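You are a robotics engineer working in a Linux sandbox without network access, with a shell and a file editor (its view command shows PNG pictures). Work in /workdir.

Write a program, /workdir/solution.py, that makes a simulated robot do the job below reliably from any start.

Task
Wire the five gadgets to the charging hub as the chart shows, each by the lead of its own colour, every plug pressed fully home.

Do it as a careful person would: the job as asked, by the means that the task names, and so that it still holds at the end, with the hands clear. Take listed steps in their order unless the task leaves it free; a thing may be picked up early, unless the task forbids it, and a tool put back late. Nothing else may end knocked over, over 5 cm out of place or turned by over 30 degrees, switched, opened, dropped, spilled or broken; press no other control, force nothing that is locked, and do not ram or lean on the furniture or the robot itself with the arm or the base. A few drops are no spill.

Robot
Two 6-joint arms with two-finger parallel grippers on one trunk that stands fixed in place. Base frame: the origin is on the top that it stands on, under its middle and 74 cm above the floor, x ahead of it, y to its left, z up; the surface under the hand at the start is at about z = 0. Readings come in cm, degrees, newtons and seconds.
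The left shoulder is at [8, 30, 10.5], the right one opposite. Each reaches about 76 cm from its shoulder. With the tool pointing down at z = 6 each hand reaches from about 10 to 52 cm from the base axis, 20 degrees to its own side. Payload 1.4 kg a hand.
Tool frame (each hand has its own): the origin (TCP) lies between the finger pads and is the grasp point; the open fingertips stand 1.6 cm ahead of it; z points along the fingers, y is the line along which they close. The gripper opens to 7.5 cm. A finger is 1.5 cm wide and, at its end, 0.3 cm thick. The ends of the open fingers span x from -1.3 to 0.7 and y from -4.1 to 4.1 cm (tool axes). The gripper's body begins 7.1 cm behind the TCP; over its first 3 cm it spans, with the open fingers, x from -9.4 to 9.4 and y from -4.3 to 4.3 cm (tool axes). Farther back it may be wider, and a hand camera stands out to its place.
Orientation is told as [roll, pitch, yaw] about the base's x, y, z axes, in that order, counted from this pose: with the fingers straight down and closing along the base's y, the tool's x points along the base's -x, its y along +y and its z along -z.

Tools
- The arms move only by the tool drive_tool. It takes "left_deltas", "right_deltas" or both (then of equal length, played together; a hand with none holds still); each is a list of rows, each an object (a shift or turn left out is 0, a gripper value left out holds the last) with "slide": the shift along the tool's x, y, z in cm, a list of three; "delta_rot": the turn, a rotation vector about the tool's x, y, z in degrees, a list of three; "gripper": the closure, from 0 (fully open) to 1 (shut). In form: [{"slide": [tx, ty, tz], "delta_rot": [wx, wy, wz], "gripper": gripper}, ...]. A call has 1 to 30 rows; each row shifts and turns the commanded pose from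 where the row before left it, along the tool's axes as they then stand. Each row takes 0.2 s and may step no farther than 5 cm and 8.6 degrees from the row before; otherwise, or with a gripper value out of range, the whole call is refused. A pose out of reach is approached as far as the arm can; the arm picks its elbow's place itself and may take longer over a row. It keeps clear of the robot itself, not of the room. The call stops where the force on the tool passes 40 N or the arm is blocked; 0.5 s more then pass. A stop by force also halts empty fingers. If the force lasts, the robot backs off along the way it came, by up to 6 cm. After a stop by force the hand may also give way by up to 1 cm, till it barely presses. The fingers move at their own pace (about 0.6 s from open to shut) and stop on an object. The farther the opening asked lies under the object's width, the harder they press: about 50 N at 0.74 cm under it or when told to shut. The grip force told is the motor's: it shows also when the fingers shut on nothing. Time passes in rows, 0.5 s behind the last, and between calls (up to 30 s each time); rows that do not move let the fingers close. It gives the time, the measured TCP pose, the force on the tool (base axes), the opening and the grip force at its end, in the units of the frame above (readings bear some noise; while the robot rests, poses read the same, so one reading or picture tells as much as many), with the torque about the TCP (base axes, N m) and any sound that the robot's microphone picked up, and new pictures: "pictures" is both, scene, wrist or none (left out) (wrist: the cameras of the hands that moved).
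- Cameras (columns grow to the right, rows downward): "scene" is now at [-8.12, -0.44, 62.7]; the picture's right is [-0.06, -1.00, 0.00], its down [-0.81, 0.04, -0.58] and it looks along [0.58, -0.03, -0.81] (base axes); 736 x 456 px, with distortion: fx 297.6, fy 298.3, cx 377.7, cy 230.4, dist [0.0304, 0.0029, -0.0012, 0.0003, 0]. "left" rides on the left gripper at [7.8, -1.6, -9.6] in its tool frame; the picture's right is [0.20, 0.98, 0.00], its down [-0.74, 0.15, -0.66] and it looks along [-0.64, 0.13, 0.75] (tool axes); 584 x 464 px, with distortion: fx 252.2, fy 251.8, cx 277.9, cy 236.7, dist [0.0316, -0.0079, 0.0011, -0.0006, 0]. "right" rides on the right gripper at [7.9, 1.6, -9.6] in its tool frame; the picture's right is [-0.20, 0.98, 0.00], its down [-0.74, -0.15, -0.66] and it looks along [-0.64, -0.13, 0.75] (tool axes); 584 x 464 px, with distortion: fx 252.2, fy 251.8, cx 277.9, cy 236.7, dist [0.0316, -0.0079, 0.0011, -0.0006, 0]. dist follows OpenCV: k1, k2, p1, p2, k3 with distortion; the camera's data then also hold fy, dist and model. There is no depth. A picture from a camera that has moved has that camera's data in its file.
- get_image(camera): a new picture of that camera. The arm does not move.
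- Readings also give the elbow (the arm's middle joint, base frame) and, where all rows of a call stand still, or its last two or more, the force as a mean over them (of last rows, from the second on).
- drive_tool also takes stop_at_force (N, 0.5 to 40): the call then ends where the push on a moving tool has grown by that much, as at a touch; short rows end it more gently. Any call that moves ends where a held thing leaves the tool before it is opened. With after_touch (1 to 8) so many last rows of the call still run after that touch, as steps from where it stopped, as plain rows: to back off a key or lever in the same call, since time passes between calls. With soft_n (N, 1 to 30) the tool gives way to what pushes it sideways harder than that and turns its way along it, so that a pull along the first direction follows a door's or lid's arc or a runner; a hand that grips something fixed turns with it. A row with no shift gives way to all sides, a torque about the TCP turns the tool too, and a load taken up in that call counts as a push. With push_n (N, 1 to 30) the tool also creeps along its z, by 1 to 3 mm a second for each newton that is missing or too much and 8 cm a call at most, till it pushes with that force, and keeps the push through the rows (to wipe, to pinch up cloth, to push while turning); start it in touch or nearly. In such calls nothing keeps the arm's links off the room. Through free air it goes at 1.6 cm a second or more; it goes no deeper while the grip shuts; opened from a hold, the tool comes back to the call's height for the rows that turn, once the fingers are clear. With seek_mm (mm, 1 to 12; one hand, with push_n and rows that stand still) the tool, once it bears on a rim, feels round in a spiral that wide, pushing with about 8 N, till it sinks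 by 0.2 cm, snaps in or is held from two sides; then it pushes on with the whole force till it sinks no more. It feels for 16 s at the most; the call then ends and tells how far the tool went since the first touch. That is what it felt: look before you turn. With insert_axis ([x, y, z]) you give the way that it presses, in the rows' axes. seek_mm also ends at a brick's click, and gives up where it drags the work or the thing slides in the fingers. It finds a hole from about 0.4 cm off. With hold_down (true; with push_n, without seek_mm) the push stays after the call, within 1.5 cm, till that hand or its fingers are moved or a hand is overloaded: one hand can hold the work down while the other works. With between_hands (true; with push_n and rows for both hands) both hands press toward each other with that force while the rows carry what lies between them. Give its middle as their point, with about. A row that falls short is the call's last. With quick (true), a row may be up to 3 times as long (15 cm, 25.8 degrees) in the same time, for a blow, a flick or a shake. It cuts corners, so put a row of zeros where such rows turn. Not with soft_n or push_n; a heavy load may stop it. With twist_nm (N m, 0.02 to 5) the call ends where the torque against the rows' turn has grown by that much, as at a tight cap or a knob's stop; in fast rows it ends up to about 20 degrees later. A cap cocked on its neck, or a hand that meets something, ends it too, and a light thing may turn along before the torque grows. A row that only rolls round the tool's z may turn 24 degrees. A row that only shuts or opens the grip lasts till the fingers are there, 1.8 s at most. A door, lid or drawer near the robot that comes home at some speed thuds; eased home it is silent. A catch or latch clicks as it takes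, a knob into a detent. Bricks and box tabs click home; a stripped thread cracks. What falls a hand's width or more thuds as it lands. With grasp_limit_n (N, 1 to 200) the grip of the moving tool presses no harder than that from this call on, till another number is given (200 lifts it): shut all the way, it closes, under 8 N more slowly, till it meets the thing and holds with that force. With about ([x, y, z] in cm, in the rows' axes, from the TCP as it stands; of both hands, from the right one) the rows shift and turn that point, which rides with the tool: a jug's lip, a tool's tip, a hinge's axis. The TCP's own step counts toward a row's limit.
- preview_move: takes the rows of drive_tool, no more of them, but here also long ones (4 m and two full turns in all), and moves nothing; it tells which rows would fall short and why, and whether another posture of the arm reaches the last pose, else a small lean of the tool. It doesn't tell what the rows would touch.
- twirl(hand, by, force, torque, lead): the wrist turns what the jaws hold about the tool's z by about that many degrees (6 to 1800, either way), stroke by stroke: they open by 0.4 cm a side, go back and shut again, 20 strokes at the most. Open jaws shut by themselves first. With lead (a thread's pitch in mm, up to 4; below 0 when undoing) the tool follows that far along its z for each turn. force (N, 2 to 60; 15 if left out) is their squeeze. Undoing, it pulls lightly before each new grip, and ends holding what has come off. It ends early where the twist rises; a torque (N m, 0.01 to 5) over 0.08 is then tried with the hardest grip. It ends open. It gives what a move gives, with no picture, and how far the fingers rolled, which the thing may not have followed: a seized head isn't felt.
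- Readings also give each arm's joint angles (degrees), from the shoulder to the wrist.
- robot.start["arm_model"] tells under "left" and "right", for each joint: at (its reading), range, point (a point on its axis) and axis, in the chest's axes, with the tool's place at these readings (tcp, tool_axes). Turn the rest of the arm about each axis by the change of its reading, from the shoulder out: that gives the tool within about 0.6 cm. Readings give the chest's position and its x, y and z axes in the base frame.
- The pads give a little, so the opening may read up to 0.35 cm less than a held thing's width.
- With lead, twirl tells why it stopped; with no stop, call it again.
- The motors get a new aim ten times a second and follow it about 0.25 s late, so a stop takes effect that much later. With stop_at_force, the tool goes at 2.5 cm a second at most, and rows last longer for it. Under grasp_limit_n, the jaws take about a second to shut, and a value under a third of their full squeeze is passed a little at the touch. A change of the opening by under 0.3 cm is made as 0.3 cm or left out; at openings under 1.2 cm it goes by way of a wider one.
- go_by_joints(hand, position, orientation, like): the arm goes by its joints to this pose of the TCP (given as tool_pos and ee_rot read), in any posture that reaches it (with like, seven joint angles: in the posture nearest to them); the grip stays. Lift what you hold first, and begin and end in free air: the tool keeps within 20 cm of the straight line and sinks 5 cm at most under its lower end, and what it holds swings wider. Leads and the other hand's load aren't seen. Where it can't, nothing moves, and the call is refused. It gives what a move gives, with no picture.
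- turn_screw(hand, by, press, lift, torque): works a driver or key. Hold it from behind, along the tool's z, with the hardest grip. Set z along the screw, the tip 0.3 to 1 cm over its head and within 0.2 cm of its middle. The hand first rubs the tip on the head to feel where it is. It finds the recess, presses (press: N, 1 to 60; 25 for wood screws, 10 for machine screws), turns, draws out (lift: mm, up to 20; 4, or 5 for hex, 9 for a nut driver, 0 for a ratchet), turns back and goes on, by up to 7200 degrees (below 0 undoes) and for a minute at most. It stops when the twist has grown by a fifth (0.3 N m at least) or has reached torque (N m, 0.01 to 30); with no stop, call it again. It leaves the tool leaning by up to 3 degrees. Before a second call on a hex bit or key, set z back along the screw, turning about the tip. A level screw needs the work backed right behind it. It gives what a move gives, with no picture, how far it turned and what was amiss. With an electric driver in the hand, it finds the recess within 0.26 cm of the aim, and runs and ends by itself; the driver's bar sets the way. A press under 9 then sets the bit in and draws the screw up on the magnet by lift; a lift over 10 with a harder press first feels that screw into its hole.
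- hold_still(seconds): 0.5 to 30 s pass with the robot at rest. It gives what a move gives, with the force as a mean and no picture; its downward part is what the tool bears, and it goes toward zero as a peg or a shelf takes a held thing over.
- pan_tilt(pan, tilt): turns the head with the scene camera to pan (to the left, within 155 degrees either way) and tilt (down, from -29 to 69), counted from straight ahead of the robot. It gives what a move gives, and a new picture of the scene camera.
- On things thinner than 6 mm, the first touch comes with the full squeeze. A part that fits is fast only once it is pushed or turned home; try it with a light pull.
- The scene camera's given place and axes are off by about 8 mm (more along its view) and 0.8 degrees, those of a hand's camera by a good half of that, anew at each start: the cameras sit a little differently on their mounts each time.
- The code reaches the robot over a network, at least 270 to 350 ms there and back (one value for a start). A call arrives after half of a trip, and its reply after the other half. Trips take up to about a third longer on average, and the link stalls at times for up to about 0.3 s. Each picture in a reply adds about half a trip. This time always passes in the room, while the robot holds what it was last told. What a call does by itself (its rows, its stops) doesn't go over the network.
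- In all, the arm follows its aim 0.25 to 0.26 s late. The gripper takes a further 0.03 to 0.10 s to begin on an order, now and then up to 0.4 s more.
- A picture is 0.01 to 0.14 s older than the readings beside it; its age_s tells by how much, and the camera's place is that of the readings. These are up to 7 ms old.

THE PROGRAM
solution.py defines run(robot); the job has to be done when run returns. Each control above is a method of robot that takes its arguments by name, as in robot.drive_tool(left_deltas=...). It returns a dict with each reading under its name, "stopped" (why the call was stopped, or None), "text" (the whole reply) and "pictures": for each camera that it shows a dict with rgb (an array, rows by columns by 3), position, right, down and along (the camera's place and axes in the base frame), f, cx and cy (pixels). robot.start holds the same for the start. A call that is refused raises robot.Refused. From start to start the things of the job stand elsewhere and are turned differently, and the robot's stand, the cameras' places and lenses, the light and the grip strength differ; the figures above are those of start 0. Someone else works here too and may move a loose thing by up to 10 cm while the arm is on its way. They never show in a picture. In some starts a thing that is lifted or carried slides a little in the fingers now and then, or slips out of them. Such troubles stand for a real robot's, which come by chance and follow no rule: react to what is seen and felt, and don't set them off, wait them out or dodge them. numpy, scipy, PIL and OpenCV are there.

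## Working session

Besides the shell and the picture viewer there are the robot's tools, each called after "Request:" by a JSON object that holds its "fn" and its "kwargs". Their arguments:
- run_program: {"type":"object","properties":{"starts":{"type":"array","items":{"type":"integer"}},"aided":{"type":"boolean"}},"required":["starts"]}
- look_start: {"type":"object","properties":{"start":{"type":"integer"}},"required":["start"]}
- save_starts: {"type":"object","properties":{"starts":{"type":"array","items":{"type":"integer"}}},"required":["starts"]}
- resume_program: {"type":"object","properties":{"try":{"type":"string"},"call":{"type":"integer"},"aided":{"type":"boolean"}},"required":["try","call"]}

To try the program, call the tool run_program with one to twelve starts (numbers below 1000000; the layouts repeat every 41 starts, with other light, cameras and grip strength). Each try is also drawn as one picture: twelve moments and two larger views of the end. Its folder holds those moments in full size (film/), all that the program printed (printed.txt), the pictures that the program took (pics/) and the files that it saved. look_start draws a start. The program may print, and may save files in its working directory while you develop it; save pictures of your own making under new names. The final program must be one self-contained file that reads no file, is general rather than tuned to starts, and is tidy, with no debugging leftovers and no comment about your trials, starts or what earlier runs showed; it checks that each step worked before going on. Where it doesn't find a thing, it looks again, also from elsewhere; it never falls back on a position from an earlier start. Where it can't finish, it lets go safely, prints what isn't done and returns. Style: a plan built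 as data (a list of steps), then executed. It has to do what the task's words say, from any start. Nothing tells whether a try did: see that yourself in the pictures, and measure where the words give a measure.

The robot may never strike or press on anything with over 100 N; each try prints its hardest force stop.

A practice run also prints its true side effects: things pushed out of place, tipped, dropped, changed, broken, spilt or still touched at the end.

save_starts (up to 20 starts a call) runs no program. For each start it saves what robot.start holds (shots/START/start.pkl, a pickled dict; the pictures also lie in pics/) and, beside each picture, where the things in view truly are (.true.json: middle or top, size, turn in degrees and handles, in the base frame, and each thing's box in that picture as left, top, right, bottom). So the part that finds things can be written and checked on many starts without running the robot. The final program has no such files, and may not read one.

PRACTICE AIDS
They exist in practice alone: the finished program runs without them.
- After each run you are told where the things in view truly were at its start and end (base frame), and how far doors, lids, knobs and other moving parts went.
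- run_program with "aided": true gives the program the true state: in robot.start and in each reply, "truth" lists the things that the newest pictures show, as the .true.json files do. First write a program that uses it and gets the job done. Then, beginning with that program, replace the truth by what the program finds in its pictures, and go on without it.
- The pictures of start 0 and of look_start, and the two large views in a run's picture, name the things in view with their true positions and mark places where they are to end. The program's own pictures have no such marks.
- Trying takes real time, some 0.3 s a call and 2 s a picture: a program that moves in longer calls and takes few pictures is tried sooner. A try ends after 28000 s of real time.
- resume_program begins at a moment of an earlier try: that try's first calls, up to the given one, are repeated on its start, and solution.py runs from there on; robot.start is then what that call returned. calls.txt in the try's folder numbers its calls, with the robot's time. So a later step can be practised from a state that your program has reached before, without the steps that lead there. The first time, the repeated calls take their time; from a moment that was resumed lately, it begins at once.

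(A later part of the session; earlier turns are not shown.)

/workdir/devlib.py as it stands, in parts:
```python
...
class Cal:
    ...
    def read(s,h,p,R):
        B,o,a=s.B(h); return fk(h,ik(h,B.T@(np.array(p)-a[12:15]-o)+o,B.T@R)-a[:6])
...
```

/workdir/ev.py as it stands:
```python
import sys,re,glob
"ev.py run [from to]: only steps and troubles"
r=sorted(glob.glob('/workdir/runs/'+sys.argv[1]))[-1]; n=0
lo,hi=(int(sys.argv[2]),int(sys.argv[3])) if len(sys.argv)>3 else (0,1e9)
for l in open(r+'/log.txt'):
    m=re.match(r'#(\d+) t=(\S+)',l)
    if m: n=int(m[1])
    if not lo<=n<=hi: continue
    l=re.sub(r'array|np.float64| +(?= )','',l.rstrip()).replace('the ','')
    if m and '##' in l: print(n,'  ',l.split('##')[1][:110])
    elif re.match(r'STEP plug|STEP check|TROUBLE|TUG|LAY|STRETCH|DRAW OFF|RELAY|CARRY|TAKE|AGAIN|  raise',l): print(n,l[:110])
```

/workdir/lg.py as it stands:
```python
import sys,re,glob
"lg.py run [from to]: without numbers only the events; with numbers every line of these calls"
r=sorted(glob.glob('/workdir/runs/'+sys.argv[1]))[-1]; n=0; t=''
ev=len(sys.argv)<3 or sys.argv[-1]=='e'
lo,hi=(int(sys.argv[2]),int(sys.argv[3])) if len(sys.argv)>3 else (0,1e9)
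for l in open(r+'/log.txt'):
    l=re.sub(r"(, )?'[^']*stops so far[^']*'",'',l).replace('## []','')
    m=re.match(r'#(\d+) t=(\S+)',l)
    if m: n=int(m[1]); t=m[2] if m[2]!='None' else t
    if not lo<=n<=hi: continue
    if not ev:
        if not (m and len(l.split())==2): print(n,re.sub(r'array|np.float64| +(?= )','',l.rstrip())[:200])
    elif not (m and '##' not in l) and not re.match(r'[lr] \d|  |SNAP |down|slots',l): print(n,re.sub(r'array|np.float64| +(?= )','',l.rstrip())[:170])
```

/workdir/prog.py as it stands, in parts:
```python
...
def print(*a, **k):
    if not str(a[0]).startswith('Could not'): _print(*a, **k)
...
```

```bash
cd /workdir && python3 ev.py 030_start194 | head -90
```

```text
43 STEP plug in leads that arch over a gadget
68 CARRY white [39.55 -8.38 -0.69] [ 44.16 -11.88 0. ] left [ 0. -0.67 -0.74]
95 TROUBLE gadgets do not stand against rail
96 CARRY green [ 60.19 -31.53 66.54] [ 43.01 -34.36 0. ] right [ 0.78 -0.45 -0.42]
121 CARRY green [ 48.22 -33.17 -5.39] [ 46.01 -33.11 0. ] right [ 0.88 0.23 -0.42]
128 TROUBLE mosquito trap was missed
135 TROUBLE gadgets do not stand against rail
136 TROUBLE gadgets do not stand against rail
136 STEP plug red lead into pocket radio
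137 LAY red gadget [ 23.22 17.39 180.75] left 0 {'gadget': ([33.32, 32.76, 67.83]), 'hub': ([29.19, 34.4 , 70.76])
144     ['stopped in row 1 (left hand): held thing left tool; commanded pose is now measured one']
144 TROUBLE left arm stopped: stopped in row 1 (left hand): held thing left tool; commanded pose is now measured o
145     ['stopped in row 2 (left hand): held thing left tool; commanded pose is now measured one']
147 STEP plug red lead into pocket radio
151 TAKE red gadget [36.65 38.17 81.74] left
166     ['heard: snap']
169 STEP plug red lead into port 3
173 TAKE red hub [33.46 40.59 71.67] left
188     ['heard: snap']
191 STEP plug blue lead into battery pack
195 LAY blue gadget [ 29.66 8.67 172.68] left 0 {'gadget': ([36.83, 36.62, 4.15]), 'hub': ([35.68, 41.33, 14.68])}
202     ['stopped in row 1 (left hand): held thing left tool; commanded pose is now measured one']
202 TROUBLE left arm stopped: stopped in row 1 (left hand): held thing left tool; commanded pose is now measured o
203     ['stopped in row 1 (left hand): held thing left tool; commanded pose is now measured one']
205 STEP plug blue lead into battery pack
209 LAY blue gadget [ 28.43 8.89 144.35] left 0 {'gadget': ([36.81, 36.6 , 18.72]), 'hub': ([35.7 , 41.34, 18.91])
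216     ['stopped in row 1 (left hand): held thing left tool; commanded pose is now measured one']
216 TROUBLE left arm stopped: stopped in row 1 (left hand): held thing left tool; commanded pose is now measured o
217     ['stopped in row 1 (left hand): held thing left tool; commanded pose is now measured one']
219 STEP plug blue lead into battery pack
223 LAY blue gadget [ 29. 8.1 164.53] left 0 {'gadget': ([36.66, 36.49, 15.49]), 'hub': ([35.85, 41.45, 15.96])} 4
228     ['stopped in row 1 (left hand): held thing left tool; commanded pose is now measured one']
228 TROUBLE left arm stopped: stopped in row 1 (left hand): held thing left tool; commanded pose is now measured o
231 STEP plug blue lead into battery pack
235 LAY blue gadget [ 30.36 7.81 188.37] left 0 {'gadget': ([36.17, 36.49, -0.96]), 'hub': ([36.34, 41.46, -3.6 ])
242     ['stopped in row 1 (left hand): held thing left tool; commanded pose is now measured one']
242 TROUBLE left arm stopped: stopped in row 1 (left hand): held thing left tool; commanded pose is now measured o
245 STEP plug blue lead into port 1
249 LAY blue hub [ 27.54 8.42 130.54] right 0 {'hub': ([ 37.46, 1.45, -29.48]), 'gadget': ([ 35.05, -3.01, -25.63]
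254 TROUBLE something holds hand up
257 STEP plug blue lead into port 1
261 LAY blue hub [ 31.53 8.01 205.98] left 0 {'hub': ([ 31.96, 4.17, -18.1 ]), 'gadget': ([ 30.55, -0.72, -11.13])
268     ['stopped in row 1 (left hand): held thing left tool; commanded pose is now measured one']
268 TROUBLE left arm stopped: stopped in row 1 (left hand): held thing left tool; commanded pose is now measured o
269     ['stopped in row 1 (left hand): held thing left tool; commanded pose is now measured one']
271 STEP plug blue lead into port 1
275 TAKE blue hub [30.27 25.17 77. ] right
277 TROUBLE blue plug is no longer where it was
280 STEP plug blue lead into port 1
284 TAKE blue hub [27.22 25.78 90.5 ] right
286 TROUBLE blue plug is no longer where it was
289 STEP plug green lead into mosquito trap
297 TROUBLE no arm gets at gadget's socket for green lead
297 STEP plug green lead into mosquito trap
302 TROUBLE no arm gets at gadget's socket for green lead
302 STEP plug green lead into mosquito trap
307 TROUBLE no arm gets at gadget's socket for green lead
307 STEP plug green lead into mosquito trap
312 TROUBLE no arm gets at gadget's socket for green lead
312 STEP plug green lead into port 4
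313 LAY green hub [ 31.69 -34.07 183.02] right 0 {'hub': ([ 34.14, -10.99, 75.29]), 'gadget': ([ 38.37, -12.16, 75
321 TROUBLE fingers have not closed on green cord alone
324 STEP plug green lead into port 4
328 LAY green hub [ 30.29 -33.93 183.75] right 0 {'hub': ([34.02, -8.66, 74.84]), 'gadget': ([38.5 , -9.49, 67.24]
336 TROUBLE fingers have not closed on green cord alone
339 STEP plug green lead into port 4
343 LAY green hub [ 32.96 -33.57 167.88] right 0 {'hub': ([ 34.53, -10.67, 73.85]), 'gadget': ([ 37.98, -12.48, 64
351 TROUBLE fingers have not closed on green cord alone
354 STEP plug green lead into port 4
358 LAY green hub [ 34.82 -33.36 165.47] right 0 {'hub': ([ 34.59, -10.78, 72.01]), 'gadget': ([ 37.92, -12.37, 67
366 TROUBLE fingers have not closed on green cord alone
369 STEP plug white lead into wifi router
373 TAKE white gadget [23.51 0.49 63.71] right
375 TROUBLE white plug is no longer where it was
376     ['stopped in row 10 (right hand): force on tool passed its limit at 40 N (readings are from after stop); comm
378 STEP plug white lead into wifi router
382 LAY white gadget [ 15.67 -14.43 355.82] right 0 {'gadget': ([31.26, -1.65, 0. ]), 'hub': ([31.26, 2.75, 0. ])}
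392 TROUBLE fingers have not closed on white cord alone
395 STEP plug white lead into wifi router
399 LAY white gadget [ 16.54 -14.56 374.48] right 0 {'gadget': ([31.83, 0.92, 15. ]), 'hub': ([30.69, 5.17, 15. ])
407 TROUBLE fingers have not closed on white cord alone
410 STEP plug white lead into wifi router
414 LAY white gadget [ 13.53 -12.21 161.65] right 0 {'gadget': ([31.26, 0.85, -0. ]), 'hub': ([31.26, 5.25, -0. ])
422 TROUBLE fingers have not closed on white cord alone
425 STEP plug yellow lead into emergency lantern
429 LAY yellow gadget [ 22.43 -43.33 460.97] right 0 {'gadget': ([ 25.8 , -15.66, 87.05]), 'hub': ([ 26.71, -11.22
437 TROUBLE fingers have not closed on yellow cord alone
440 STEP plug yellow lead into emergency lantern
444 LAY yellow gadget [ 18.18 -45.03 266.04] right 0 {'gadget': ([ 30.66, -27.04, 60. ]), 'hub': ([ 26.85, -24.84,
452 TROUBLE fingers have not closed on yellow cord alone
```

```bash
cd /workdir && for r in runs/030_*; do echo $r $(grep -c "LAY" $r/log.txt) left=$(grep -c "TROUBLE.*held thing left" $r/log.txt) calls=$(wc -l < $r/calls.txt) trouble=$(grep -c TROUBLE $r/log.txt); done; grep -h "cord held" runs/030_*/log.txt | awk '{print $(NF-1), $NF}' | sort | uniq -c | sort -rn | head -30; sed -n 275,390p parts/p8a_leads.py
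```

```text
runs/030_start183 34 left=27 calls=801 trouble=28
runs/030_start184 19 left=14 calls=719 trouble=16
runs/030_start185 12 left=7 calls=516 trouble=8
runs/030_start186 11 left=1 calls=512 trouble=3
runs/030_start189 13 left=7 calls=538 trouble=7
runs/030_start192 16 left=8 calls=686 trouble=11
runs/030_start194 35 left=13 calls=801 trouble=70
runs/030_start197 21 left=12 calls=721 trouble=15
runs/030_start200 19 left=12 calls=672 trouble=14
runs/030_start201 6 left=2 calls=425 trouble=2
runs/030_start221 9 left=0 calls=594 trouble=3
runs/030_start222 13 left=6 calls=621 trouble=14
      2 7.52 55.1
      2 7.5 55.0
      2 0.3 7.7
      2 0.29 10.2
      1 7.52 55.3
      1 7.52 54.9
      1 7.52 54.7
      1 7.52 54.5
      1 7.5 55.2
      1 7.5 54.8
      1 7.48 54.2
      1 7.46 52.4
      1 0.52 16.2
      1 0.33 8.6
      1 0.33 7.2
      1 0.33 6.8
      1 0.33 5.8
      1 0.32 9.5
      1 0.32 7.7
      1 0.32 7.6
      1 0.32 7.4
      1 0.32 7.3
      1 0.32 7.0
      1 0.32 6.4
      1 0.32 6.0
      1 0.31 9.7
      1 0.31 9.5
      1 0.31 9.4
      1 0.31 9.3
      1 0.31 8.9
    """Looks at a lying plug from close by and grips it.  Gives False if it stands on edge between the fingers."""
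    shape, other = plug_shape(colour, end), other_end(end)
    arm.travel(arm.model.joints(*tool_at(pose, hold, HOVER)), station.room(), opening=shape.width + 1.5, look=True)
    seen = look_closely(station, arm, colour, shape, pose)
    station.misses.append((colour, pose))
    pinch(arm, seen, hold, shape.width)
    misfit = {name: arm.opening + 0.1 - plug_shape(colour, name).width for name in ENDS}
    if abs(misfit[other]) < 0.12 and (colour, other) not in station.plugged:
        station.misses.pop()
        station.identified[colour] = other, pose
        raise Trouble(f"this is the {colour} plug for the {other}")
    if arm.opening < 0.6 or misfit[end] > 0.2:
        raise Trouble(f"the fingers have not closed on the {colour} plug alone")
    station.misses.pop()
    return misfit[end] > -0.2


def look_at_cord(station, arm, colour, spot):
    """Where the hand's camera finds the cord that the head saw at this spot, and how high: one in the air seems farther off."""
    view, hidden = arm.look()
    cord = np.where(hidden, np.float32(0.3), ramp(colour_shares(view, spot, 14)[colour], 0.1, 0.6))
    seemed = np.r_[spot[:2], 0.2]
    toward_head = (station.scene[0].position - seemed) / station.scene[0].position[2]
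    heights, asides, slants = np.array(list(itertools.product(np.arange(0, 6, 0.2), np.arange(-1, 1.05, 0.1), (0, 0.2, -0.2)))).T
    places = seemed + np.outer(heights, toward_head) + np.outer(asides, along(spot[2] + 90))
    ways = along(spot[2]) + np.outer(slants, along(spot[2] + 90))
    shown = view.sample(places[:, None] + np.linspace(-0.8, 0.8, 9)[:, None] * ways[:, None], cord).mean(1)
    best = np.argmax(shown - 0.05 * heights - 0.2 * abs(asides))
    note("cord", places[best] - seemed, round(asides[best], 2), slants[best], round(float(shown[best]), 2), round(float(shown[30:33].max()), 2))  #DEV
    return np.r_[places[best, :2], spot[2]], heights[best]


def take_cord(station, arm, colour, spot, hold):
    arm.travel(arm.model.joints(*tool_at(spot, hold, HOVER)), station.room(), opening=CORD_OPENING, look=True)
    station.misses.append((colour, spot))
    seen, height = look_at_cord(station, arm, colour, spot)
    hold = hold[0] + (height > 2) * (height - 0.4) * UP, hold[1]
    pinch(arm, seen, hold, 0.4, CORD_GRIP)
    arm.move(*tool_at(seen, hold, 1.0), step=1.0)
    note("cord held", arm.opening, station.reply[arm.hand + "_gripper_force"])  #DEV
    if not CORD_GRIP + 0.04 < arm.opening < 0.5:
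        raise Trouble(f"the fingers have not closed on the {colour} cord alone")
    station.misses.pop()


def is_free(station, colour, spot):
    return crowding(station, colour, spot, 0, 0.6) < CROWDED and not was_missed(station, colour, spot)


def grips(station, pose, back, leans=(0,), tilts=(PLUG_TILT, 20, 0)):
    """The arms and holds with which a plug or a cord can be taken, the handiest first."""
    room = station.room(grow=0.4, floor=-5)
    for lean, tilt, heading, arm in itertools.product(leans, tilts, (0, 180), station.arms):
        hold = plug_hold(heading, tilt, lean, back)
        if can_take(arm, pose, hold, room, 3):
            yield arm, hold


def set_down(arm, pose, hold, opening):
    arm.move(*tool_at(pose, hold, 0.2), step=1.0)
    arm.grip(opening)
    arm.move(*tool_at(pose, hold, HOVER), step=2.0)


def carry_plug(station, arm, goal):
    position, axes = arm.pose
    lifted = position + max(CARRY + 1.7 - position[2], 0) * UP, axes
    path = arm.level_route(lifted, goal, station.room(), arm.opening, (0, 4))
    if path is None:
        raise Trouble(f"the {arm.hand} arm has no low way for the plug")
    arm.follow((arm.straight(lifted) or []) + path, step=2.5, look=True)


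# ---------------------------------------------------------------- laying a whole lead out anew
# A lead is a springy hairpin.  Lifted by its bend it comes free of the others and hangs in its own shape.

# How far the bend has gone back and how high it is while a lead is laid, in lengths of the hairpin.
LAYING = ((0, 1.12), (0.35, 0.88), (0.7, 0.52), (0.92, 0.12), (1, 0.03))
HAIRPIN_GAP = 4.4


def riding(pose, frame, goals):
    """Where a pose gets to if it rides along with a frame that goes to these poses."""
    x, y, _ = (pose - frame) @ rz(frame[2])
    cosine, sine = np.cos(np.radians(goals[..., 2])), np.sin(np.radians(goals[..., 2]))
    return goals + np.stack([x * cosine - y * sine, x * sine + y * cosine, 0 * sine + pose[2] - frame[2]], -1)


def hairpin(station, colour):
    """The free spots on a lead's bend, the poses of its plugs when it is at ease, and the frame between these."""
    course, shown = trace_lead(station, colour)
    plugs = station.loose[colour]
    turning = (course[6:, 2] - course[:-6, 2]) * shown[3:-3]
    off_middle = abs(np.arange(len(turning)) - len(turning) // 2) * len(plugs) / 2
    k = np.argmax(abs(turning) - 6 * off_middle ** 2)
    if abs(turning[k]) < 50:
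        return [], None, None
    bend = np.r_[course[k + 3, :2], wrap(course[k + 3, 2] + 90 * np.sign(turning[k]))]
    if len(plugs) < 2 or abs(distance(*plugs.values()) - HAIRPIN_GAP) > 1.2 or abs(wrap(np.subtract(*plugs.values())[2])) > 25:
        plugs = {end: bend + rz(bend[2]) @ [GADGETS[colour].cord / 2 + 2, side * HAIRPIN_GAP / 2, 0] for end, side in zip(ENDS, (1, -1))}
    middle = np.mean(list(plugs.values()), 0)
    spots = [np.r_[course[n, :2], course[n - 1:n + 2, 2].mean()] for n in k + 3 + np.array([0, 1, -1, 2, -2]) if shown[n]]
    return [spot for spot in spots if is_free(station, colour, spot)], plugs, np.r_[middle[:2], bearing(middle - bend)]


def way_to_socket(station, colour, end, poses):
    """How far forward, and how far outward from its other strand, a plug has to go from these poses to its socket."""
    x, y = (station.socket(colour, end)[2][:2] - [STAND_OFF, 0] - poses[..., :2]).T
    cosine, sine = np.cos(np.radians(poses[..., 2])), np.sin(np.radians(poses[..., 2]))
    return x * cosine + y * sine, (y * cosine - x * sine) * (1 if end == "hub" else -1)


def would_kink(station, colour, end, pose):
    """Whether the first plug of a lead would be pushed back along its own cord or drawn across the other strand."""
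    forward, outward = way_to_socket(station, colour, end, pose)
    return outward < (7 if -forward > 0.45 * GADGETS[colour].cord else -5)
```

```bash
cd /workdir && cat parts/p5_motion.py
```

```text
# ---------------------------------------------------------------- moving the arms

PARKED = np.array([0, -35, 70, 28, 0, 0.0])  # reared up, out of the head camera's way
READY = np.array([0, -20, 85, 70, 0, 0.0])
OPENING = 7.5
FRICTION = np.array([0.42, 0.6, 0.7, 0.62, 0.55, 0.52])  # the lead that a joint needs to move at all
LINK_RADII = (4.0, 4.8, 3.6, 4.0)
# The hand as balls (x, y, z, radius) in the tool's axes; a finger's y counts outward from its pad.
FINGER = np.array([(0.7, 0.1, 1.6, 0), (-1.3, 0.1, 1.6, 0), (-2.2, 0.4, -0.5, 0), (-3.6, 0.6, -2.6, 0), (-6, 0.8, -4.8, 0),
                   (0.7, 0, -1.5, 0), (0.7, 1.6, -1.7, 0), (0.7, 3.2, -5, 0), (-3, 3, -6, 0)])
PALM = np.array([(x, y, z, 0) for x in (-9.4, -6, -2.7, 0.6) for y in (-4.3, -1.5, 1.5, 4.3) for z in (-7.1, -10)]
                + [(-4.4, 0, -12, 3.3), (-4.4, 0, -15.5, 3.3), (3.5, 0, -12, 1.2)])
BALL = np.array([v / np.linalg.norm(v) for v in itertools.product((-1, 0, 1), repeat=3) if any(v)])
TRUNK = (0, 0, 0, 4.5, 4.5, 70)
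ARM_BASES = [(x, 30 * side, 0, *size) for side in (1, -1) for x, *size in ((7, 6, 6, 15.5), (6, 5.3, 11.5, 6))]


@dataclass(frozen=True)
class Room:
    """What a moving arm has to keep clear of."""
    boxes: tuple  # (x, y, heading, half depth, half width, height), standing on the table
    wall: float
    floor: float = 0.0
    load: tuple = ()  # balls in the tool's axes for what the hand holds

    @staticmethod
    def gaps(balls, boxes):
        boxes = np.array(boxes, float)
        offset = balls[:, None, :2] - boxes[:, :2]
        cosine, sine = np.cos(np.radians(boxes[:, 2])), np.sin(np.radians(boxes[:, 2]))
        beyond = np.stack([abs(offset[..., 0] * cosine + offset[..., 1] * sine) - boxes[:, 3],
                           abs(offset[..., 1] * cosine - offset[..., 0] * sine) - boxes[:, 4],
                           balls[:, None, 2] - boxes[:, 5]])
        return np.linalg.norm(np.maximum(beyond, 0), axis=0) + np.minimum(beyond.max(0), 0) - balls[:, 3:]

    def clearance(self, arm, q, opening):
        corners, axes = arm.model.links(q)
        hand = np.vstack([(FINGER + [0, opening / 2, 0, 0]) * [1, side, 1, 1] for side in (1, -1)]
                         + [PALM, [*arm.model.mount[0], 1.8], *self.load])
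        hand[:, :3] = corners[-1] + (hand[:, :3] + TCP_FROM_WRIST) @ axes.T
        links = np.vstack([np.c_[np.linspace(a, b, count), np.full(count, radius)]
                           for a, b, radius, count in zip(corners, corners[1:], LINK_RADII, (6, 2, 7, 3))])
        outward = np.cross(corners[-1] - corners[-2], along(q[0] + 90)) / WRIST
        balls = np.vstack([hand, links[3:], [*corners[-1] + 5.3 * outward, 3.8]])  # the last is the wrist's motor
        own_arm = np.linalg.norm(hand[:, None, :3] - links[:5, :3], axis=2) - hand[:, 3:] - links[:5, 3]
        body = min(self.gaps(balls, [TRUNK]).min(), self.gaps(hand, ARM_BASES).min(), own_arm.min()) - arm.shyness
        return min(self.gaps(balls, self.boxes).min(), body,
                   (self.wall - balls[:, 1] - balls[:, 3]).min(), (balls[:, 2] - balls[:, 3]).min() - self.floor)


def box_round(body, pose, grow=0.0):
    return (*pose, body.depth / 2 + grow, body.width / 2 + grow, body.height + grow)


def joint_line(start, goal, step=3.0):
    count = int(abs(goal - start).max() / step) + 1
    return [start + (goal - start) * k / count for k in range(1, count + 1)]


class Arm:
    """One arm.  Its soft joints trail the command, so it is told a learned lead beyond each goal."""

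    def __init__(self, station, hand):
        self.station, self.hand = station, hand
        self.model = ArmModel(hand, station.reply)
        self.told = self.q
        self.lead = {1: FRICTION.copy(), -1: -FRICTION}
        self.parked = False
        self.trail = []  # the joint commands since it was last parked, the latest first
        self.shyness = 0.0  # a further gap to the robot's body, which grows whenever the robot balks at a move
        self.rest_height = 0.0  # the height of the TCP at which what it holds stands on the table

    @property
    def q(self):
        return read_joints(self.station.reply, self.hand)

    @property
    def pose(self):
        return self.model.tool(self.q)

    @property
    def opening(self):
        return self.station.reply[self.hand + "_width"]

    @property
    def force(self):
        return np.array(self.station.reply[self.hand + "_wrist_force"])

    @property
    def middle_lead(self):
        return (self.lead[1] + self.lead[-1]) / 2

    def solids(self, q, opening):
        """Convex solids that cover the arm in a picture."""
        corners, axes = self.model.links(q)
        tcp = corners[-1] + axes @ TCP_FROM_WRIST
        hand = [(FINGER[:, :3] + [0, opening / 2, 0]) * [1, side, 1] for side in (1, -1)] + [block(-9.4, 0.9, 9.4, -10, -5.6)]
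        return [tcp + part @ axes.T for part in hand] + [
            np.vstack([a + radius * BALL, b + radius * BALL])
            for a, b, radius in zip([corners[0] * [1, 1, 0], *corners], [*corners, tcp - 13 * axes[:, 2]], (5.5, 5.3, 6, 5, 5, 4))]

    def row(self, start, goal):
        """The row that leads from one joint command to another, and its size in cm."""
        (position, axes), (new_position, new_axes) = forward(self.hand, start), forward(self.hand, goal)
        slide, twist = axes.T @ (new_position - position), turn_vector(axes.T @ new_axes)
        return {"slide": slide.tolist(), "delta_rot": twist.tolist()}, max(np.linalg.norm(slide), np.linalg.norm(twist) / 1.72)

    def rows_through(self, commands, step):
        """Rows of at most this step (or, for 0, one a command) through these joint commands, and the command after each."""
        fine = [self.told]
        for command in commands:
            single = not step and self.row(fine[-1], command)[1] < 4.95
            fine += [command] if single else joint_line(fine[-1], command, 0.3 * min(step, 3) or 2.5)
        rows, last = [], fine[0]
        for q, ahead in zip(fine[1:], [*fine[2:], None]):
            if ahead is None or self.row(last, ahead)[1] > step:
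                rows.append((self.row(last, q)[0], q))
                last = q
        return rows

    def drive(self, commands, step=4.5, opening=None, still=0, look=False):
        """Plays joint commands."""
        rows = self.rows_through(commands, step)
        rows += [({}, rows[-1][1] if rows else self.told)] * max(still + look, not rows)
        if opening is not None:
            rows[0] = {**rows[0][0], "gripper": float(np.clip(1 - opening / OPENING, 0, 1))}, rows[0][1]
        while rows:
            batch, rows = rows[:30], rows[30:]
            reply = self.station.call("drive_tool", **{self.hand + "_deltas": [row for row, _ in batch]},
                                      pictures="wrist" if look and not rows else "none")
            self.told = batch[-1][1]
            note(self.hand[0], len(batch), np.round(self.pose[0], 2), np.round(self.told - self.q, 1), self.force, self.opening)  #DEV
            if reply["stopped"] or "as far as the arm can" in reply["text"]:
                for arm in self.station.arms:
                    arm.told = arm.q
                self.shyness += 0.8 * ("meet the robot's body" in reply["text"] and self.shyness < 2)
                raise Trouble(f"the {self.hand} arm stopped: {reply['stopped'] or 'it fell short'}")
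            self.trail[:0] = [command for _, command in batch[::-1]]

    def grip(self, opening):
        self.drive([], opening=opening)
        self.rest_height = self.pose[0][2]

    def look(self):
        """What the hand's camera shows now, and the pixels that the hand itself hides."""
        pictures = self.station.reply.get("pictures") or {}
        if self.hand not in pictures:
            pictures = self.station.robot.get_image(camera=self.hand)["pictures"]
        view = View(pictures[self.hand], self.model.camera(self.q))
        return view, covered(view, self.solids(self.q, self.opening)[:3], 3)

    def follow(self, path, push=None, **options):
        """Goes along a path of joint readings, with the lead that each joint's way of moving needs.

        The push is a force that the tool is to exert meanwhile, and the point of the tool where it acts.
        """
        commands, last, way = [], self.q, np.zeros(6)
        for q in path:
            way = np.where(abs(q - last) > 0.06, np.sign(q - last), way)
            last = np.where(abs(q - last) > 0.06, q, last)
            commands.append(q + self.lead[1] * (1 + way) / 2 + self.lead[-1] * (1 - way) / 2
                            + (self.model.lead_for_force(q, *push) if push else 0))
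        self.drive(commands, **options)
        if not push:
            surprise = np.clip(path[-1] - self.q, -0.6, 0.6)
            for sign in (1, -1):
                self.lead[sign] = np.clip(self.lead[sign] + surprise * np.where(way == sign, 0.7, 0.3), -2.5, 2.5)

    def exerted(self, direction, point):
        """The force along a direction that the joints' lag behind their command stands for."""
        unit = self.model.lead_for_force(self.q, direction, point)
        return (self.told - self.q - self.middle_lead) @ unit / (unit @ unit)

    def straight(self, goal, start=None, step=1.0):
        """The joint path of a straight move to a pose, or None if it leaves the arm's reach."""
        start = start or self.pose
        twist = turn_vector(start[1].T @ goal[1])
        count = int(max(np.linalg.norm(goal[0] - start[0]), np.linalg.norm(twist) / 3) / step) + 1
        path = [self.model.joints(start[0] + (goal[0] - start[0]) * k / count, start[1] @ turn(twist * k / count))
                for k in range(1, count + 1)]
        path = [q for k, q in enumerate(path, 1) if q is not None or 2 < k or k == count]  # it may begin at a joint's limit
        return None if any(q is None for q in path) else path

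    def move(self, position, axes=None, **options):
        path = self.straight((position, self.pose[1] if axes is None else axes))
        if path is None:
            raise Trouble(f"the {self.hand} arm cannot reach that far")
        self.follow(path, **options)

    def settle(self, position, axes, within=0.08, **options):
        """Moves to a pose and corrects what the friction leaves."""
        for _ in range(3):
            self.move(position, axes, **options)
            if np.linalg.norm(self.pose[0] - position) < within:
                break

    def is_clear(self, path, room, margin, opening=None):
        opening = self.opening if opening is None else opening
        return path is not None and all(room.clearance(self, q, opening) > margin for q in path[::-1])

    def route(self, start, goal, room, opening):
        """A joint path that keeps clear of the room: direct, by way of raised poses, or by a detour."""
        at_ends = min(room.clearance(self, q, opening) - 0.2 for q in (start, goal))

        def raised(q):
            position, axes = self.model.tool(q)
            lifts = [self.model.joints(position + rise * UP, axes) for rise in (14, 8, 4)]
            return [[]] + [[lift] for lift in lifts if lift is not None][:1] + [[np.r_[q[0], READY[1:]]]]

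        detours = np.random.default_rng(0).uniform([-70, -35, 60, 30, -30, -60], [70, 20, 120, 80, 30, 60], (60, 1, 6))
        ways = [[start, *stops, goal] for stops in (*(a + b for a in raised(start) for b in raised(goal)), *detours)]
        for margin, stops in itertools.product((1.5, 0.4), ways):
            path = [q for a, b in zip(stops, stops[1:]) for q in joint_line(a, b)]
            if self.is_clear(path, room, min(margin, at_ends), opening):
                return path
        raise Trouble(f"the {self.hand} arm has no free way")

    def level_route(self, start, goal, room, opening, rises):
        """A path of straight moves that keeps what the hand holds level and low, or None."""
        ends = [self.model.joints(*pose) for pose in (start, goal)]
        if any(q is None for q in ends):
            return None
        margin = min(0.6, *(room.clearance(self, q, opening) - 0.15 for q in ends))
        asides = [np.array([x, y, 0.0]) for x, y in ((0, 0), (-4, 0), (-9, 0), (-15, 0), (7, 0), (0, 7), (0, -7))]
        ways = [[start, (start[0] + a + rise * UP, start[1]), (goal[0] + b + rise * UP, goal[1]), goal]
                for rise in rises for a in asides for b in asides[:4]]
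        for stops in sorted(ways, key=lambda way: sum(np.linalg.norm(b[0] - a[0]) for a, b in zip(way, way[1:]))):
            legs = [self.straight(b, a) for a, b in zip(stops, stops[1:])]
            if all(self.is_clear(leg, room, margin, opening) for leg in legs):
                return sum(legs, [])
        return None

    def reaches(self, poses, room, margin, opening):
        joints = [self.model.joints(*pose) for pose in poses]
        return all(q is not None for q in joints) and self.is_clear(joints, room, margin, opening)

    def travel(self, goal, room, opening=None, **options):
        """Goes to these joint readings through free air."""
        if goal is None:
            raise Trouble(f"the {self.hand} arm cannot reach that far")
        self.station.other(self).park(room)
        if self.parked:
            self.parked = False
            self.drive([READY])
        self.follow(self.route(self.q, goal, room, max(self.opening, opening or 0)), opening=opening, **options)

    def let_go(self, room):
        position, axes = self.pose
        if self.station.reply[self.hand + "_gripper_force"] > 3:
            with contextlib.suppress(Trouble):
                self.move(position * [1, 1, 0] + self.rest_height * UP, axes, step=1.0)
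        self.grip(min(self.opening + 1.6, OPENING))
        position, axes = self.pose
        margin = min(0, room.clearance(self, self.q, self.opening)) - 0.1
        for shift in (7 * UP, -9 * axes[:, 2], 2 * UP - 6 * along(0)):
            path = self.straight((position + shift, axes))
            if self.is_clear(path, room, margin):
                with contextlib.suppress(Trouble):
                    return self.follow(path, step=2.0)

    def fold(self):
        """Goes from near READY to PARKED.  The move by joints leaves the command exactly known again."""
        position, axes = forward(self.hand, READY)
        orientation = Rotation.from_matrix(axes @ DOWN).as_euler("xyz", degrees=True)
        self.station.call("go_by_joints", hand=self.hand, position=position.tolist(), orientation=orientation.tolist())
        self.told = READY
        self.drive([PARKED])
        self.parked, self.trail = True, []

    def way_home(self, room):
        """A joint path to READY.  Out of a tight corner it first leads back the way the arm came."""
        back = [self.q, *self.trail]
        for count in range(0, len(back), 10):
            with contextlib.suppress(Trouble):
                return back[1:count] + self.route(back[count], READY, room, self.opening)
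        raise Trouble(f"the {self.hand} arm has no free way home")

    def park(self, room):
        if not self.parked:
            self.drive(self.way_home(room))
            self.fold()
```

```bash
cd /workdir && cat > t_cord.py <<'E'
import glob,re,sys
for pre in sys.argv[1:]:
    rows=[]
    for r in sorted(glob.glob(f'runs/{pre}_*')):
        L=open(r+'/log.txt').read().splitlines()
        for i,l in enumerate(L):
            if ' LAY ' in l or ' TUG ' in l or l.startswith('LAY'):
                seg=[]
                for m in L[i+1:i+60]:
                    if 'plugs' in m or 'gadget ' in m and '  gadget' in m: break
                    seg.append(m)
                held=[m for m in seg if 'cord held' in m]
                w=[m for m in seg if ' width ' in m]
                tr=[m for m in seg if 'TROUBLE' in m]
                rows.append((r[-3:],l.split()[0],l.split()[1:5],w[0].split()[-2] if w else None,held[0].split()[-2:] if held else None,tr[0][-70:-25] if tr else 'ok'))
    for x in rows: print(*x)
E
python3 t_cord.py 030 | grep -v "^194" | awk 'NR%2==0' | head -70; python3 lg.py 030_start194 137 147
```

```text
183 LAY ['green', 'gadget', '[', '34.37'] None None e held thing left the tool; the commanded pos
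183 LAY ['green', 'gadget', '[', '32.13'] None ['0.29', '10.2'] ok
183 LAY ['white', 'gadget', '[', '31.42'] None None e held thing left the tool; the commanded pos
183 LAY ['white', 'gadget', '[', '33.21'] None ['0.31', '10.6'] ok
183 LAY ['white', 'gadget', '[16.44', '-3.27'] None None e held thing left the tool; the commanded pos
183 LAY ['white', 'hub', '[14.96', '-4.24'] None ['0.29', '11.8'] ok
183 LAY ['yellow', 'gadget', '[', '23.29'] None None e held thing left the tool; the commanded pos
183 LAY ['yellow', 'gadget', '[', '22.46'] None ['0.29', '12.0'] ok
183 LAY ['red', 'gadget', '[', '13.4'] None None e held thing left the tool; the commanded pos
183 LAY ['red', 'gadget', '[', '16.91'] None None e held thing left the tool; the commanded pos
183 LAY ['red', 'hub', '[', '14.'] None None e held thing left the tool; the commanded pos
183 LAY ['red', 'hub', '[', '13.33'] None None e held thing left the tool; the commanded pos
183 LAY ['red', 'gadget', '[', '12.16'] None None e held thing left the tool; the commanded pos
183 LAY ['red', 'gadget', '[11.63', '-2.68'] None None e held thing left the tool; the commanded pos
183 LAY ['red', 'hub', '[11.64', '-1.2'] None None e held thing left the tool; the commanded pos
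183 LAY ['red', 'hub', '[', '14.72'] None None e held thing left the tool; the commanded pos
183 LAY ['red', 'gadget', '[13.83', '-0.58'] None None e held thing left the tool; the commanded pos
184 LAY ['green', 'gadget', '[', '14.71'] None None e held thing left the tool; the commanded pos
184 LAY ['white', 'gadget', '[', '30.78'] None None e held thing left the tool; the commanded pos
184 LAY ['white', 'gadget', '[', '31.31'] None None e held thing left the tool; the commanded pos
184 LAY ['white', 'hub', '[', '32.07'] None None e held thing left the tool; the commanded pos
184 LAY ['white', 'hub', '[', '30.37'] None ['0.31', '7.2'] ok
184 LAY ['white', 'hub', '[', '28.41'] None ['0.29', '10.2'] ok
184 LAY ['red', 'gadget', '[', '23.03'] None None e held thing left the tool; the commanded pos
184 LAY ['yellow', 'gadget', '[', '23.98'] None None e held thing left the tool; the commanded pos
184 LAY ['yellow', 'gadget', '[', '25.31'] None ['0.31', '7.8'] ok
185 LAY ['green', 'gadget', '[', '33.43'] None None e held thing left the tool; the commanded pos
185 LAY ['green', 'gadget', '[', '26.31'] None None e held thing left the tool; the commanded pos
185 LAY ['green', 'hub', '[', '23.64'] None None e held thing left the tool; the commanded pos
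185 LAY ['green', 'hub', '[', '25.03'] None ['0.29', '9.3'] ok
185 LAY ['yellow', 'gadget', '[', '19.08'] None None e held thing left the tool; the commanded pos
186 LAY ['blue', 'gadget', '[21.56', '36.29'] None ['0.25', '45.4'] ok
186 LAY ['red', 'gadget', '[21.92', '70.95'] None None e held thing left the tool; the commanded pos
189 LAY ['green', 'gadget', '[', '39.01'] None ['0.31', '6.5'] ok
189 LAY ['yellow', 'gadget', '[', '31.04'] None None e held thing left the tool; the commanded pos
189 LAY ['yellow', 'gadget', '[', '31.81'] None None e held thing left the tool; the commanded pos
189 LAY ['yellow', 'hub', '[', '33.65'] None ['0.29', '8.7'] ok
189 LAY ['red', 'gadget', '[', '25.88'] None None e held thing left the tool; the commanded pos
189 LAY ['red', 'gadget', '[', '24.72'] None ['0.31', '7.9'] ok
192 LAY ['green', 'gadget', '[', '34.09'] None ['0.3', '8.1'] ok
192 LAY ['white', 'gadget', '[', '26.12'] None None e held thing left the tool; the commanded pos
192 LAY ['white', 'gadget', '[', '25.35'] None None e held thing left the tool; the commanded pos
192 LAY ['yellow', 'gadget', '[25.23', '20.75'] None None e held thing left the tool; the commanded pos
192 LAY ['yellow', 'gadget', '[26.46', '19.82'] None ['0.31', '8.9'] ok
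192 LAY ['blue', 'gadget', '[', '32.47'] None ['0.31', '7.4'] ok
197 LAY ['green', 'gadget', '[', '34.83'] None None e held thing left the tool; the commanded pos
197 LAY ['green', 'gadget', '[', '10.64'] None ['0.32', '9.5'] ok
197 LAY ['blue', 'gadget', '[', '18.62'] None None e held thing left the tool; the commanded pos
197 LAY ['blue', 'gadget', '[18.09', '50.14'] None None e held thing left the tool; the commanded pos
197 LAY ['blue', 'hub', '[', '16.91'] None None e held thing left the tool; the commanded pos
197 LAY ['blue', 'hub', '[21.61', '39.37'] None None e held thing left the tool; the commanded pos
197 LAY ['blue', 'hub', '[21.35', '40.28'] None None e held thing left the tool; the commanded pos
197 LAY ['yellow', 'gadget', '[', '12.52'] None ['0.29', '8.8'] ok
197 LAY ['red', 'gadget', '[', '22.06'] None ['0.32', '7.3'] ok
197 LAY ['blue', 'gadget', '[', '22.33'] None None e held thing left the tool; the commanded pos
200 LAY ['white', 'gadget', '[', '23.96'] None None e held thing left the tool; the commanded pos
200 LAY ['green', 'gadget', '[', '32.85'] None None e held thing left the tool; the commanded pos
200 LAY ['green', 'gadget', '[', '17.35'] None None e held thing left the tool; the commanded pos
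200 LAY ['green', 'gadget', '[', '14.46'] None None e held thing left the tool; the commanded pos
200 LAY ['green', 'hub', '[', '16.74'] None None e held thing left the tool; the commanded pos
200 LAY ['blue', 'gadget', '[', '22.22'] None None e held thing left the tool; the commanded pos
200 LAY ['blue', 'gadget', '[', '22.58'] None ['0.3', '7.7'] ok
200 LAY ['yellow', 'gadget', '[', '25.13'] None None e held thing left the tool; the commanded pos
201 LAY ['red', 'gadget', '[', '21.47'] None None e held thing left the tool; the commanded pos
201 LAY ['green', 'gadget', '[', '20.88'] None ['0.31', '9.3'] ok
221 LAY ['white', 'gadget', '[', '26.08'] None ['0.33', '5.8'] ok
221 LAY ['blue', 'gadget', '[', '30.8'] None ['0.33', '7.2'] ok
222 LAY ['green', 'gadget', '[', '37.89'] None None e held thing left the tool; the commanded pos
222 LAY ['red', 'gadget', '[', '34.43'] None ['0.31', '8.8'] ok
222 LAY ['red', 'hub', '[', '15.99'] None ['0.31', '8.1'] ok
137 #137 t=345.9 pan_tilt scene
137  gadget red [48.49 33.57 -0.19] 0.64 [-0.1 -0.26 -2.62]
137  gadget blue [47.17 21.5 0.39] 0.75 [ 0.47 0.16 -1.95]
137  gadget white [ 48.15 -11.95 0.15] 0.74 [ 0.25 -0.15 -2.66]
137  gadget yellow [ 47.12 -23.65 -2.87] 0.71 [-0. -0.04 1.32]
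137  gadget green [ 68. -18.79 -20.52] 0.18 [ 1.13 4.34 31.71]
137  plugs red [([32.2, 38.6, 87.7], 1.0, 1.9), ([36.7, 38.3, 84.8], 1.0, 1.53)]
137  plugs blue [([30.8, 27.0, 79.4], 1.0, 2.04), ([35.2, 26.0, 75.3], 1.0, 1.66)]
137  plugs white [([19.5, 2.4, 67.4], 1.0, 2.13), ([23.5, 0.5, 64.3], 1.0, 1.8), ([16.1, -4.9, 64.4], -0.27, 0.86)]
137  plugs yellow [([27.4, -24.2, 80.0], 1.0, 1.64), ([22.9, -23.4, 78.4], 1.0, 2.08), ([19.5, -43.3, -91.0], -0.22, 0.76)]
137  plugs green [([28.1, -6.2, 94.1], 1.0, 1.91), ([32.6, -6.0, 93.0], 1.0, 1.51)]
137 STATE red [36.66 38.25 84.75] False 0.04 False False [32.23 38.62 87.69]
137 LAY red gadget [ 23.22 17.39 180.75] left 0 {'gadget': ([33.32, 32.76, 67.83]), 'hub': ([29.19, 34.4 , 70.76])} 4.639640441275491
138 l 10 [32.52 30.22 32.38] [-0.1 0.3 0.5 0.5 0. -0.3] [-0.2 -0.3 -0.3] 7.48
139 #139 t=357.2 left
139 l 9 [23.33 17.17 8.14] [-0.2 0.4 0.7 -0.4 0.4 -0.1] [0.7 0.8 0.6] 2.02
139 cord [-0. 0.3 0. ] -0.3 0.0 1.0 0.22
140 l 3 [23.13 17.79 3.09] [ 0.3 0.5 0.3 -0.2 -0.3 0.4] [-0.3 -1.3 1.3] 2.02
141 l 1 [22.98 17.73 3.05] [ 0. 0.5 -0.9 0.6 0.3 -0.2] [-1.6 0.4 -0.8] 2.02
142 l 1 [23.18 17.72 3.26] [ 0. -0.3 -0.6 0.4 -0.3 0.2] [ 0.6 -0.8 0.4] 2.02
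143 l 4 [23.18 17.69 1.6 ] [ 0. 1. 0.7 -1. 0.4 0.2] [1.2 0.1 6.7] 2.02
143 down [ 0.01 -0. -0. ] [1.2 0.1 6.7]
144 #144 t=364.3 ## ['stopped in row 1 (left hand): the held thing left the tool; the commanded pose is now the measured one']
144 l 1 [23.14 17.67 1.64] [ 0.1 1. 0.8 -1.2 0.4 0.2] [ 0. -0.2 -0.6] 0.13
144  raise the left arm stopped: stopped in row 1 (left hand): the held thing left the tool; the commanded pose is now the measured one
144 TROUBLE the left arm stopped: stopped in row 1 (left hand): the held thing left the tool; the commanded pose is now the measured one
145 #145 t=365.8 ## ['stopped in row 2 (left hand): the held thing left the tool; the commanded pose is now the measured one']
145 l 9 [23.07 17.72 1.94] [ 0.1 -5.9 -12.1 16.5 0. 0.1] [-0.2 1.8 0.1] 0.13
145  raise the left arm stopped: stopped in row 2 (left hand): the held thing left the tool; the commanded pose is now the measured one
146 l 1 [23.03 17.7 1.98] [ 0. 0.1 0. -0.1 -0.1 0. ] [ 0.3 -0.9 0.2] 1.74
147 l 4 [23.06 17.82 9.16] [-0.2 -0.6 -0.7 0.4 0. -0.1] [-1.3 0.2 -0.6] 1.74
147 STEP plug the red lead into the pocket radio
```

```bash
cd /workdir && grep -n "def take_cord" -A 14 parts_028/p8a_leads.py; for p in 025 026 028; do echo $p; for r in runs/${p}_*; do echo -n "$(grep -c ' LAY \|^LAY\|TUG' $r/log.txt)/$(grep -c 'TROUBLE.*held thing left' $r/log.txt)/$(grep -c 'TROUBLE.*cord' $r/log.txt) "; done; echo; done; grep -h "^width.* 0.4$" runs/028_*/log.txt runs/026_*/log.txt | awk '{print $2}' | sort -n | uniq -c; grep -h "held thing" -A1 runs/030_start183/log.txt | grep "^[lr] 1 " | awk '{print $NF}' | sort -n | uniq -c
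```

```text
304:def take_cord(station, arm, colour, spot, hold):
305-    arm.travel(arm.model.joints(*tool_at(spot, hold, HOVER)), station.room(), opening=CORD_OPENING, look=True)
306-    station.misses.append((colour, spot))
307-    seen, height = look_at_cord(station, arm, colour, spot)
308-    pinch(arm, seen, (hold[0] + (height > 2) * (height - 0.4) * UP, hold[1]), 0.4)
309-    if not 0.015 < arm.opening < 0.35:
310-        raise Trouble(f"the fingers have not closed on the {colour} cord alone")
311-    station.misses.pop()
312-
313-
314-def is_free(station, colour, spot):
315-    return crowding(station, colour, spot, 0, 0.6) < CROWDED and not was_missed(station, colour, spot)
316-
317-
318-def grips(station, pose, back, leans=(0,), tilts=(PLUG_TILT, 20, 0)):
025
29/1/3 4/0/0 7/0/2 8/0/1 8/0/2 5/1/1 13/0/5 3/0/0 4/0/0 5/0/1 8/0/3 8/1/1 
026
10/0/3 4/0/0 15/0/5 7/0/4 3/0/0 0/0/0 5/0/0 6/0/0 0/0/0 5/0/0 5/0/1 21/0/10 
028
2/0/0 5/0/0 3/0/0 5/0/0 13/0/1 4/0/1 7/0/3 18/0/2 17/0/7 7/0/0 14/0/5 12/0/3 
     33 0.0
      2 0.02
      2 0.03
      2 0.04
      2 0.05
      4 0.06
      2 0.07
      1 0.08
     10 0.09
     10 0.1
      3 0.11
     28 0.12
     10 0.13
     14 0.14
     19 0.15
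     16 0.16
      8 0.17
      4 0.18
      2 0.19
      1 0.22
      1 0.24
      1 0.26
      1 0.29
      3 0.38
      2 0.87
      3 0.9
      1 0.91
      1 1.64
      5 0.11
      1 0.13
      1 0.16
      1 0.2
      1 0.22
      3 0.25
      1 0.27
      5 0.29
      5 0.31
     11 0.32
      1 0.34
      1 0.36
```

```bash
cd /workdir && cat devhead.py; sed -n 140,148p runs/030_start194/calls.txt | cut -c1-400; cat t_len.py | head -30
```

```text
import pickle as _pickle, time as _time
_log = None
LIMIT = 800
def note(*a):
    global _log
    if _log is None: _log = open('log.txt', 'w')
    np.set_printoptions(precision=2, suppress=True, linewidth=200)
    print(*a, file=_log, flush=True)
_init = Trouble.__init__
def _told(s, *a): note('  raise', *a); _init(s, *a)
Trouble.__init__ = _told
_print = print
def print(*a, **k):
    if not str(a[0]).startswith('Could not'): _print(*a, **k)
class Recorder:
    def __init__(s, robot):
        s._r = robot; s.start = robot.start; s.Refused = robot.Refused; s.n = 0; s.f = open('calls.pkl', 'wb'); _pickle.dump(('start', {}, s.start), s.f)
    def __getattr__(s, name):
        def f(**k):
            if s.n > LIMIT: raise RuntimeError('call limit')
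            r = getattr(s._r, name)(**k); s.n += 1
            if s.f.tell() > 30e6: s.f.close(); s.f = open(f'calls{s.n:05d}.pkl', 'wb')
            _pickle.dump((name, k, r), s.f); s.f.flush()
            t = [l for l in r['text'].split('\n') if not l.startswith(('left_', 'right_', 'chest', 'head', 't:', 'left joints', 'right joints', 'taken')) and 'stops so far' not in l]
            note(f'#{s.n} t={r.get("t")}', name if name != 'drive_tool' else '', *list(r.get('pictures') or {}), *(['##', t] if t else []))
            return r
        return f
_PLAIN = ('hub', 'wall', 'ports', 'gadgets', 'measured', 'plugged', 'snaps', 'pops', 'misses', 'on_top', 'pushes')
def snap(st):
    if not isinstance(st.robot, Recorder): return
    d = {k: getattr(st, k) for k in _PLAIN if hasattr(st, k)}; d['head'] = st.head.errors
    d['arms'] = [dict(errors=a.model.errors, mount=a.model.mount, told=a.told, lead=a.lead, parked=a.parked) for a in st.arms]
    _pickle.dump(d, open(f'state{st.robot.n}.pkl', 'wb')); note('SNAP', st.robot.n)
def restore(st, path):
    d = _pickle.load(open(path, 'rb'))
    for k in _PLAIN:
        if k in d: setattr(st, k, d[k])
    st.head.errors = d['head']; st.plugged = list(st.plugged)
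    for a, e in zip(st.arms, d['arms']):
        a.model.errors, a.model.mount, a.told, a.lead, a.parked = e['errors'], e['mount'], e['told'], e['lead'], e['parked']
    if isinstance(st.robot, Recorder): st.robot.n = int(re.findall(r'state(\d+)', path)[0])
    return st
def resumed(robot, path):
    st = Station.__new__(Station); s0 = robot.start
    first = _pickle.load(open('/workdir/runs/011_start54/calls.pkl', 'rb'))[2]
    class R: start = dict(s0, pictures=first['pictures'])
    Station.__init__(st, R); st.robot = robot; st.reply = s0
    return restore(st, path)
140 358.9 s drive_tool
141 359.9 s drive_tool
142 360.9 s drive_tool
143 362.5 s drive_tool
144 364.3 s drive_tool
145 365.8 s drive_tool
146 367.0 s drive_tool
147 368.6 s drive_tool
148 370.9 s drive_tool
from dbg import *
import sys,prog
prog.note=lambda *a:None
def scene(R,n):
    "station with the head view of the survey at or after call n"
    k=next(i for i,c in R.pics() if c=='scene' and i>=n); st,_,view,_=R.look(k)
    robot=[drum(4.5,0,25),*(s for a in st.arms for s in a.solids(a.q,a.opening))]
    st.scene=view,covered(view,robot,1),colour_shares(view,st.hub-[15,0,0],25)
    st.loose={c:free_plugs(st,c,st.scene) for c in GADGETS}
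    return st
if __name__=='__main__':
  for r in sorted(glob.glob('runs/022_*')):
    R=Replay(r[5:]); st=scene(R,R.snaps[1]+1); s=r[9:]
    for c in GADGETS:
        L=st.loose[c]; s+=f' | {c[0]}'
        for e,p in L.items():
            t=lead_from(st,c,e); o=L.get(other_end(e))
            if o is not None:
                d=np.hypot(*(t[:,:2]-(o-3.2*along(o[2]))[:2]).T); k=d[8:].argmin()+8 if len(d)>8 else 0
                s+=f' {k}/{len(t)}({d[k]:.1f})'
            else: s+=f' -/{len(t)}'
    print(s)
```

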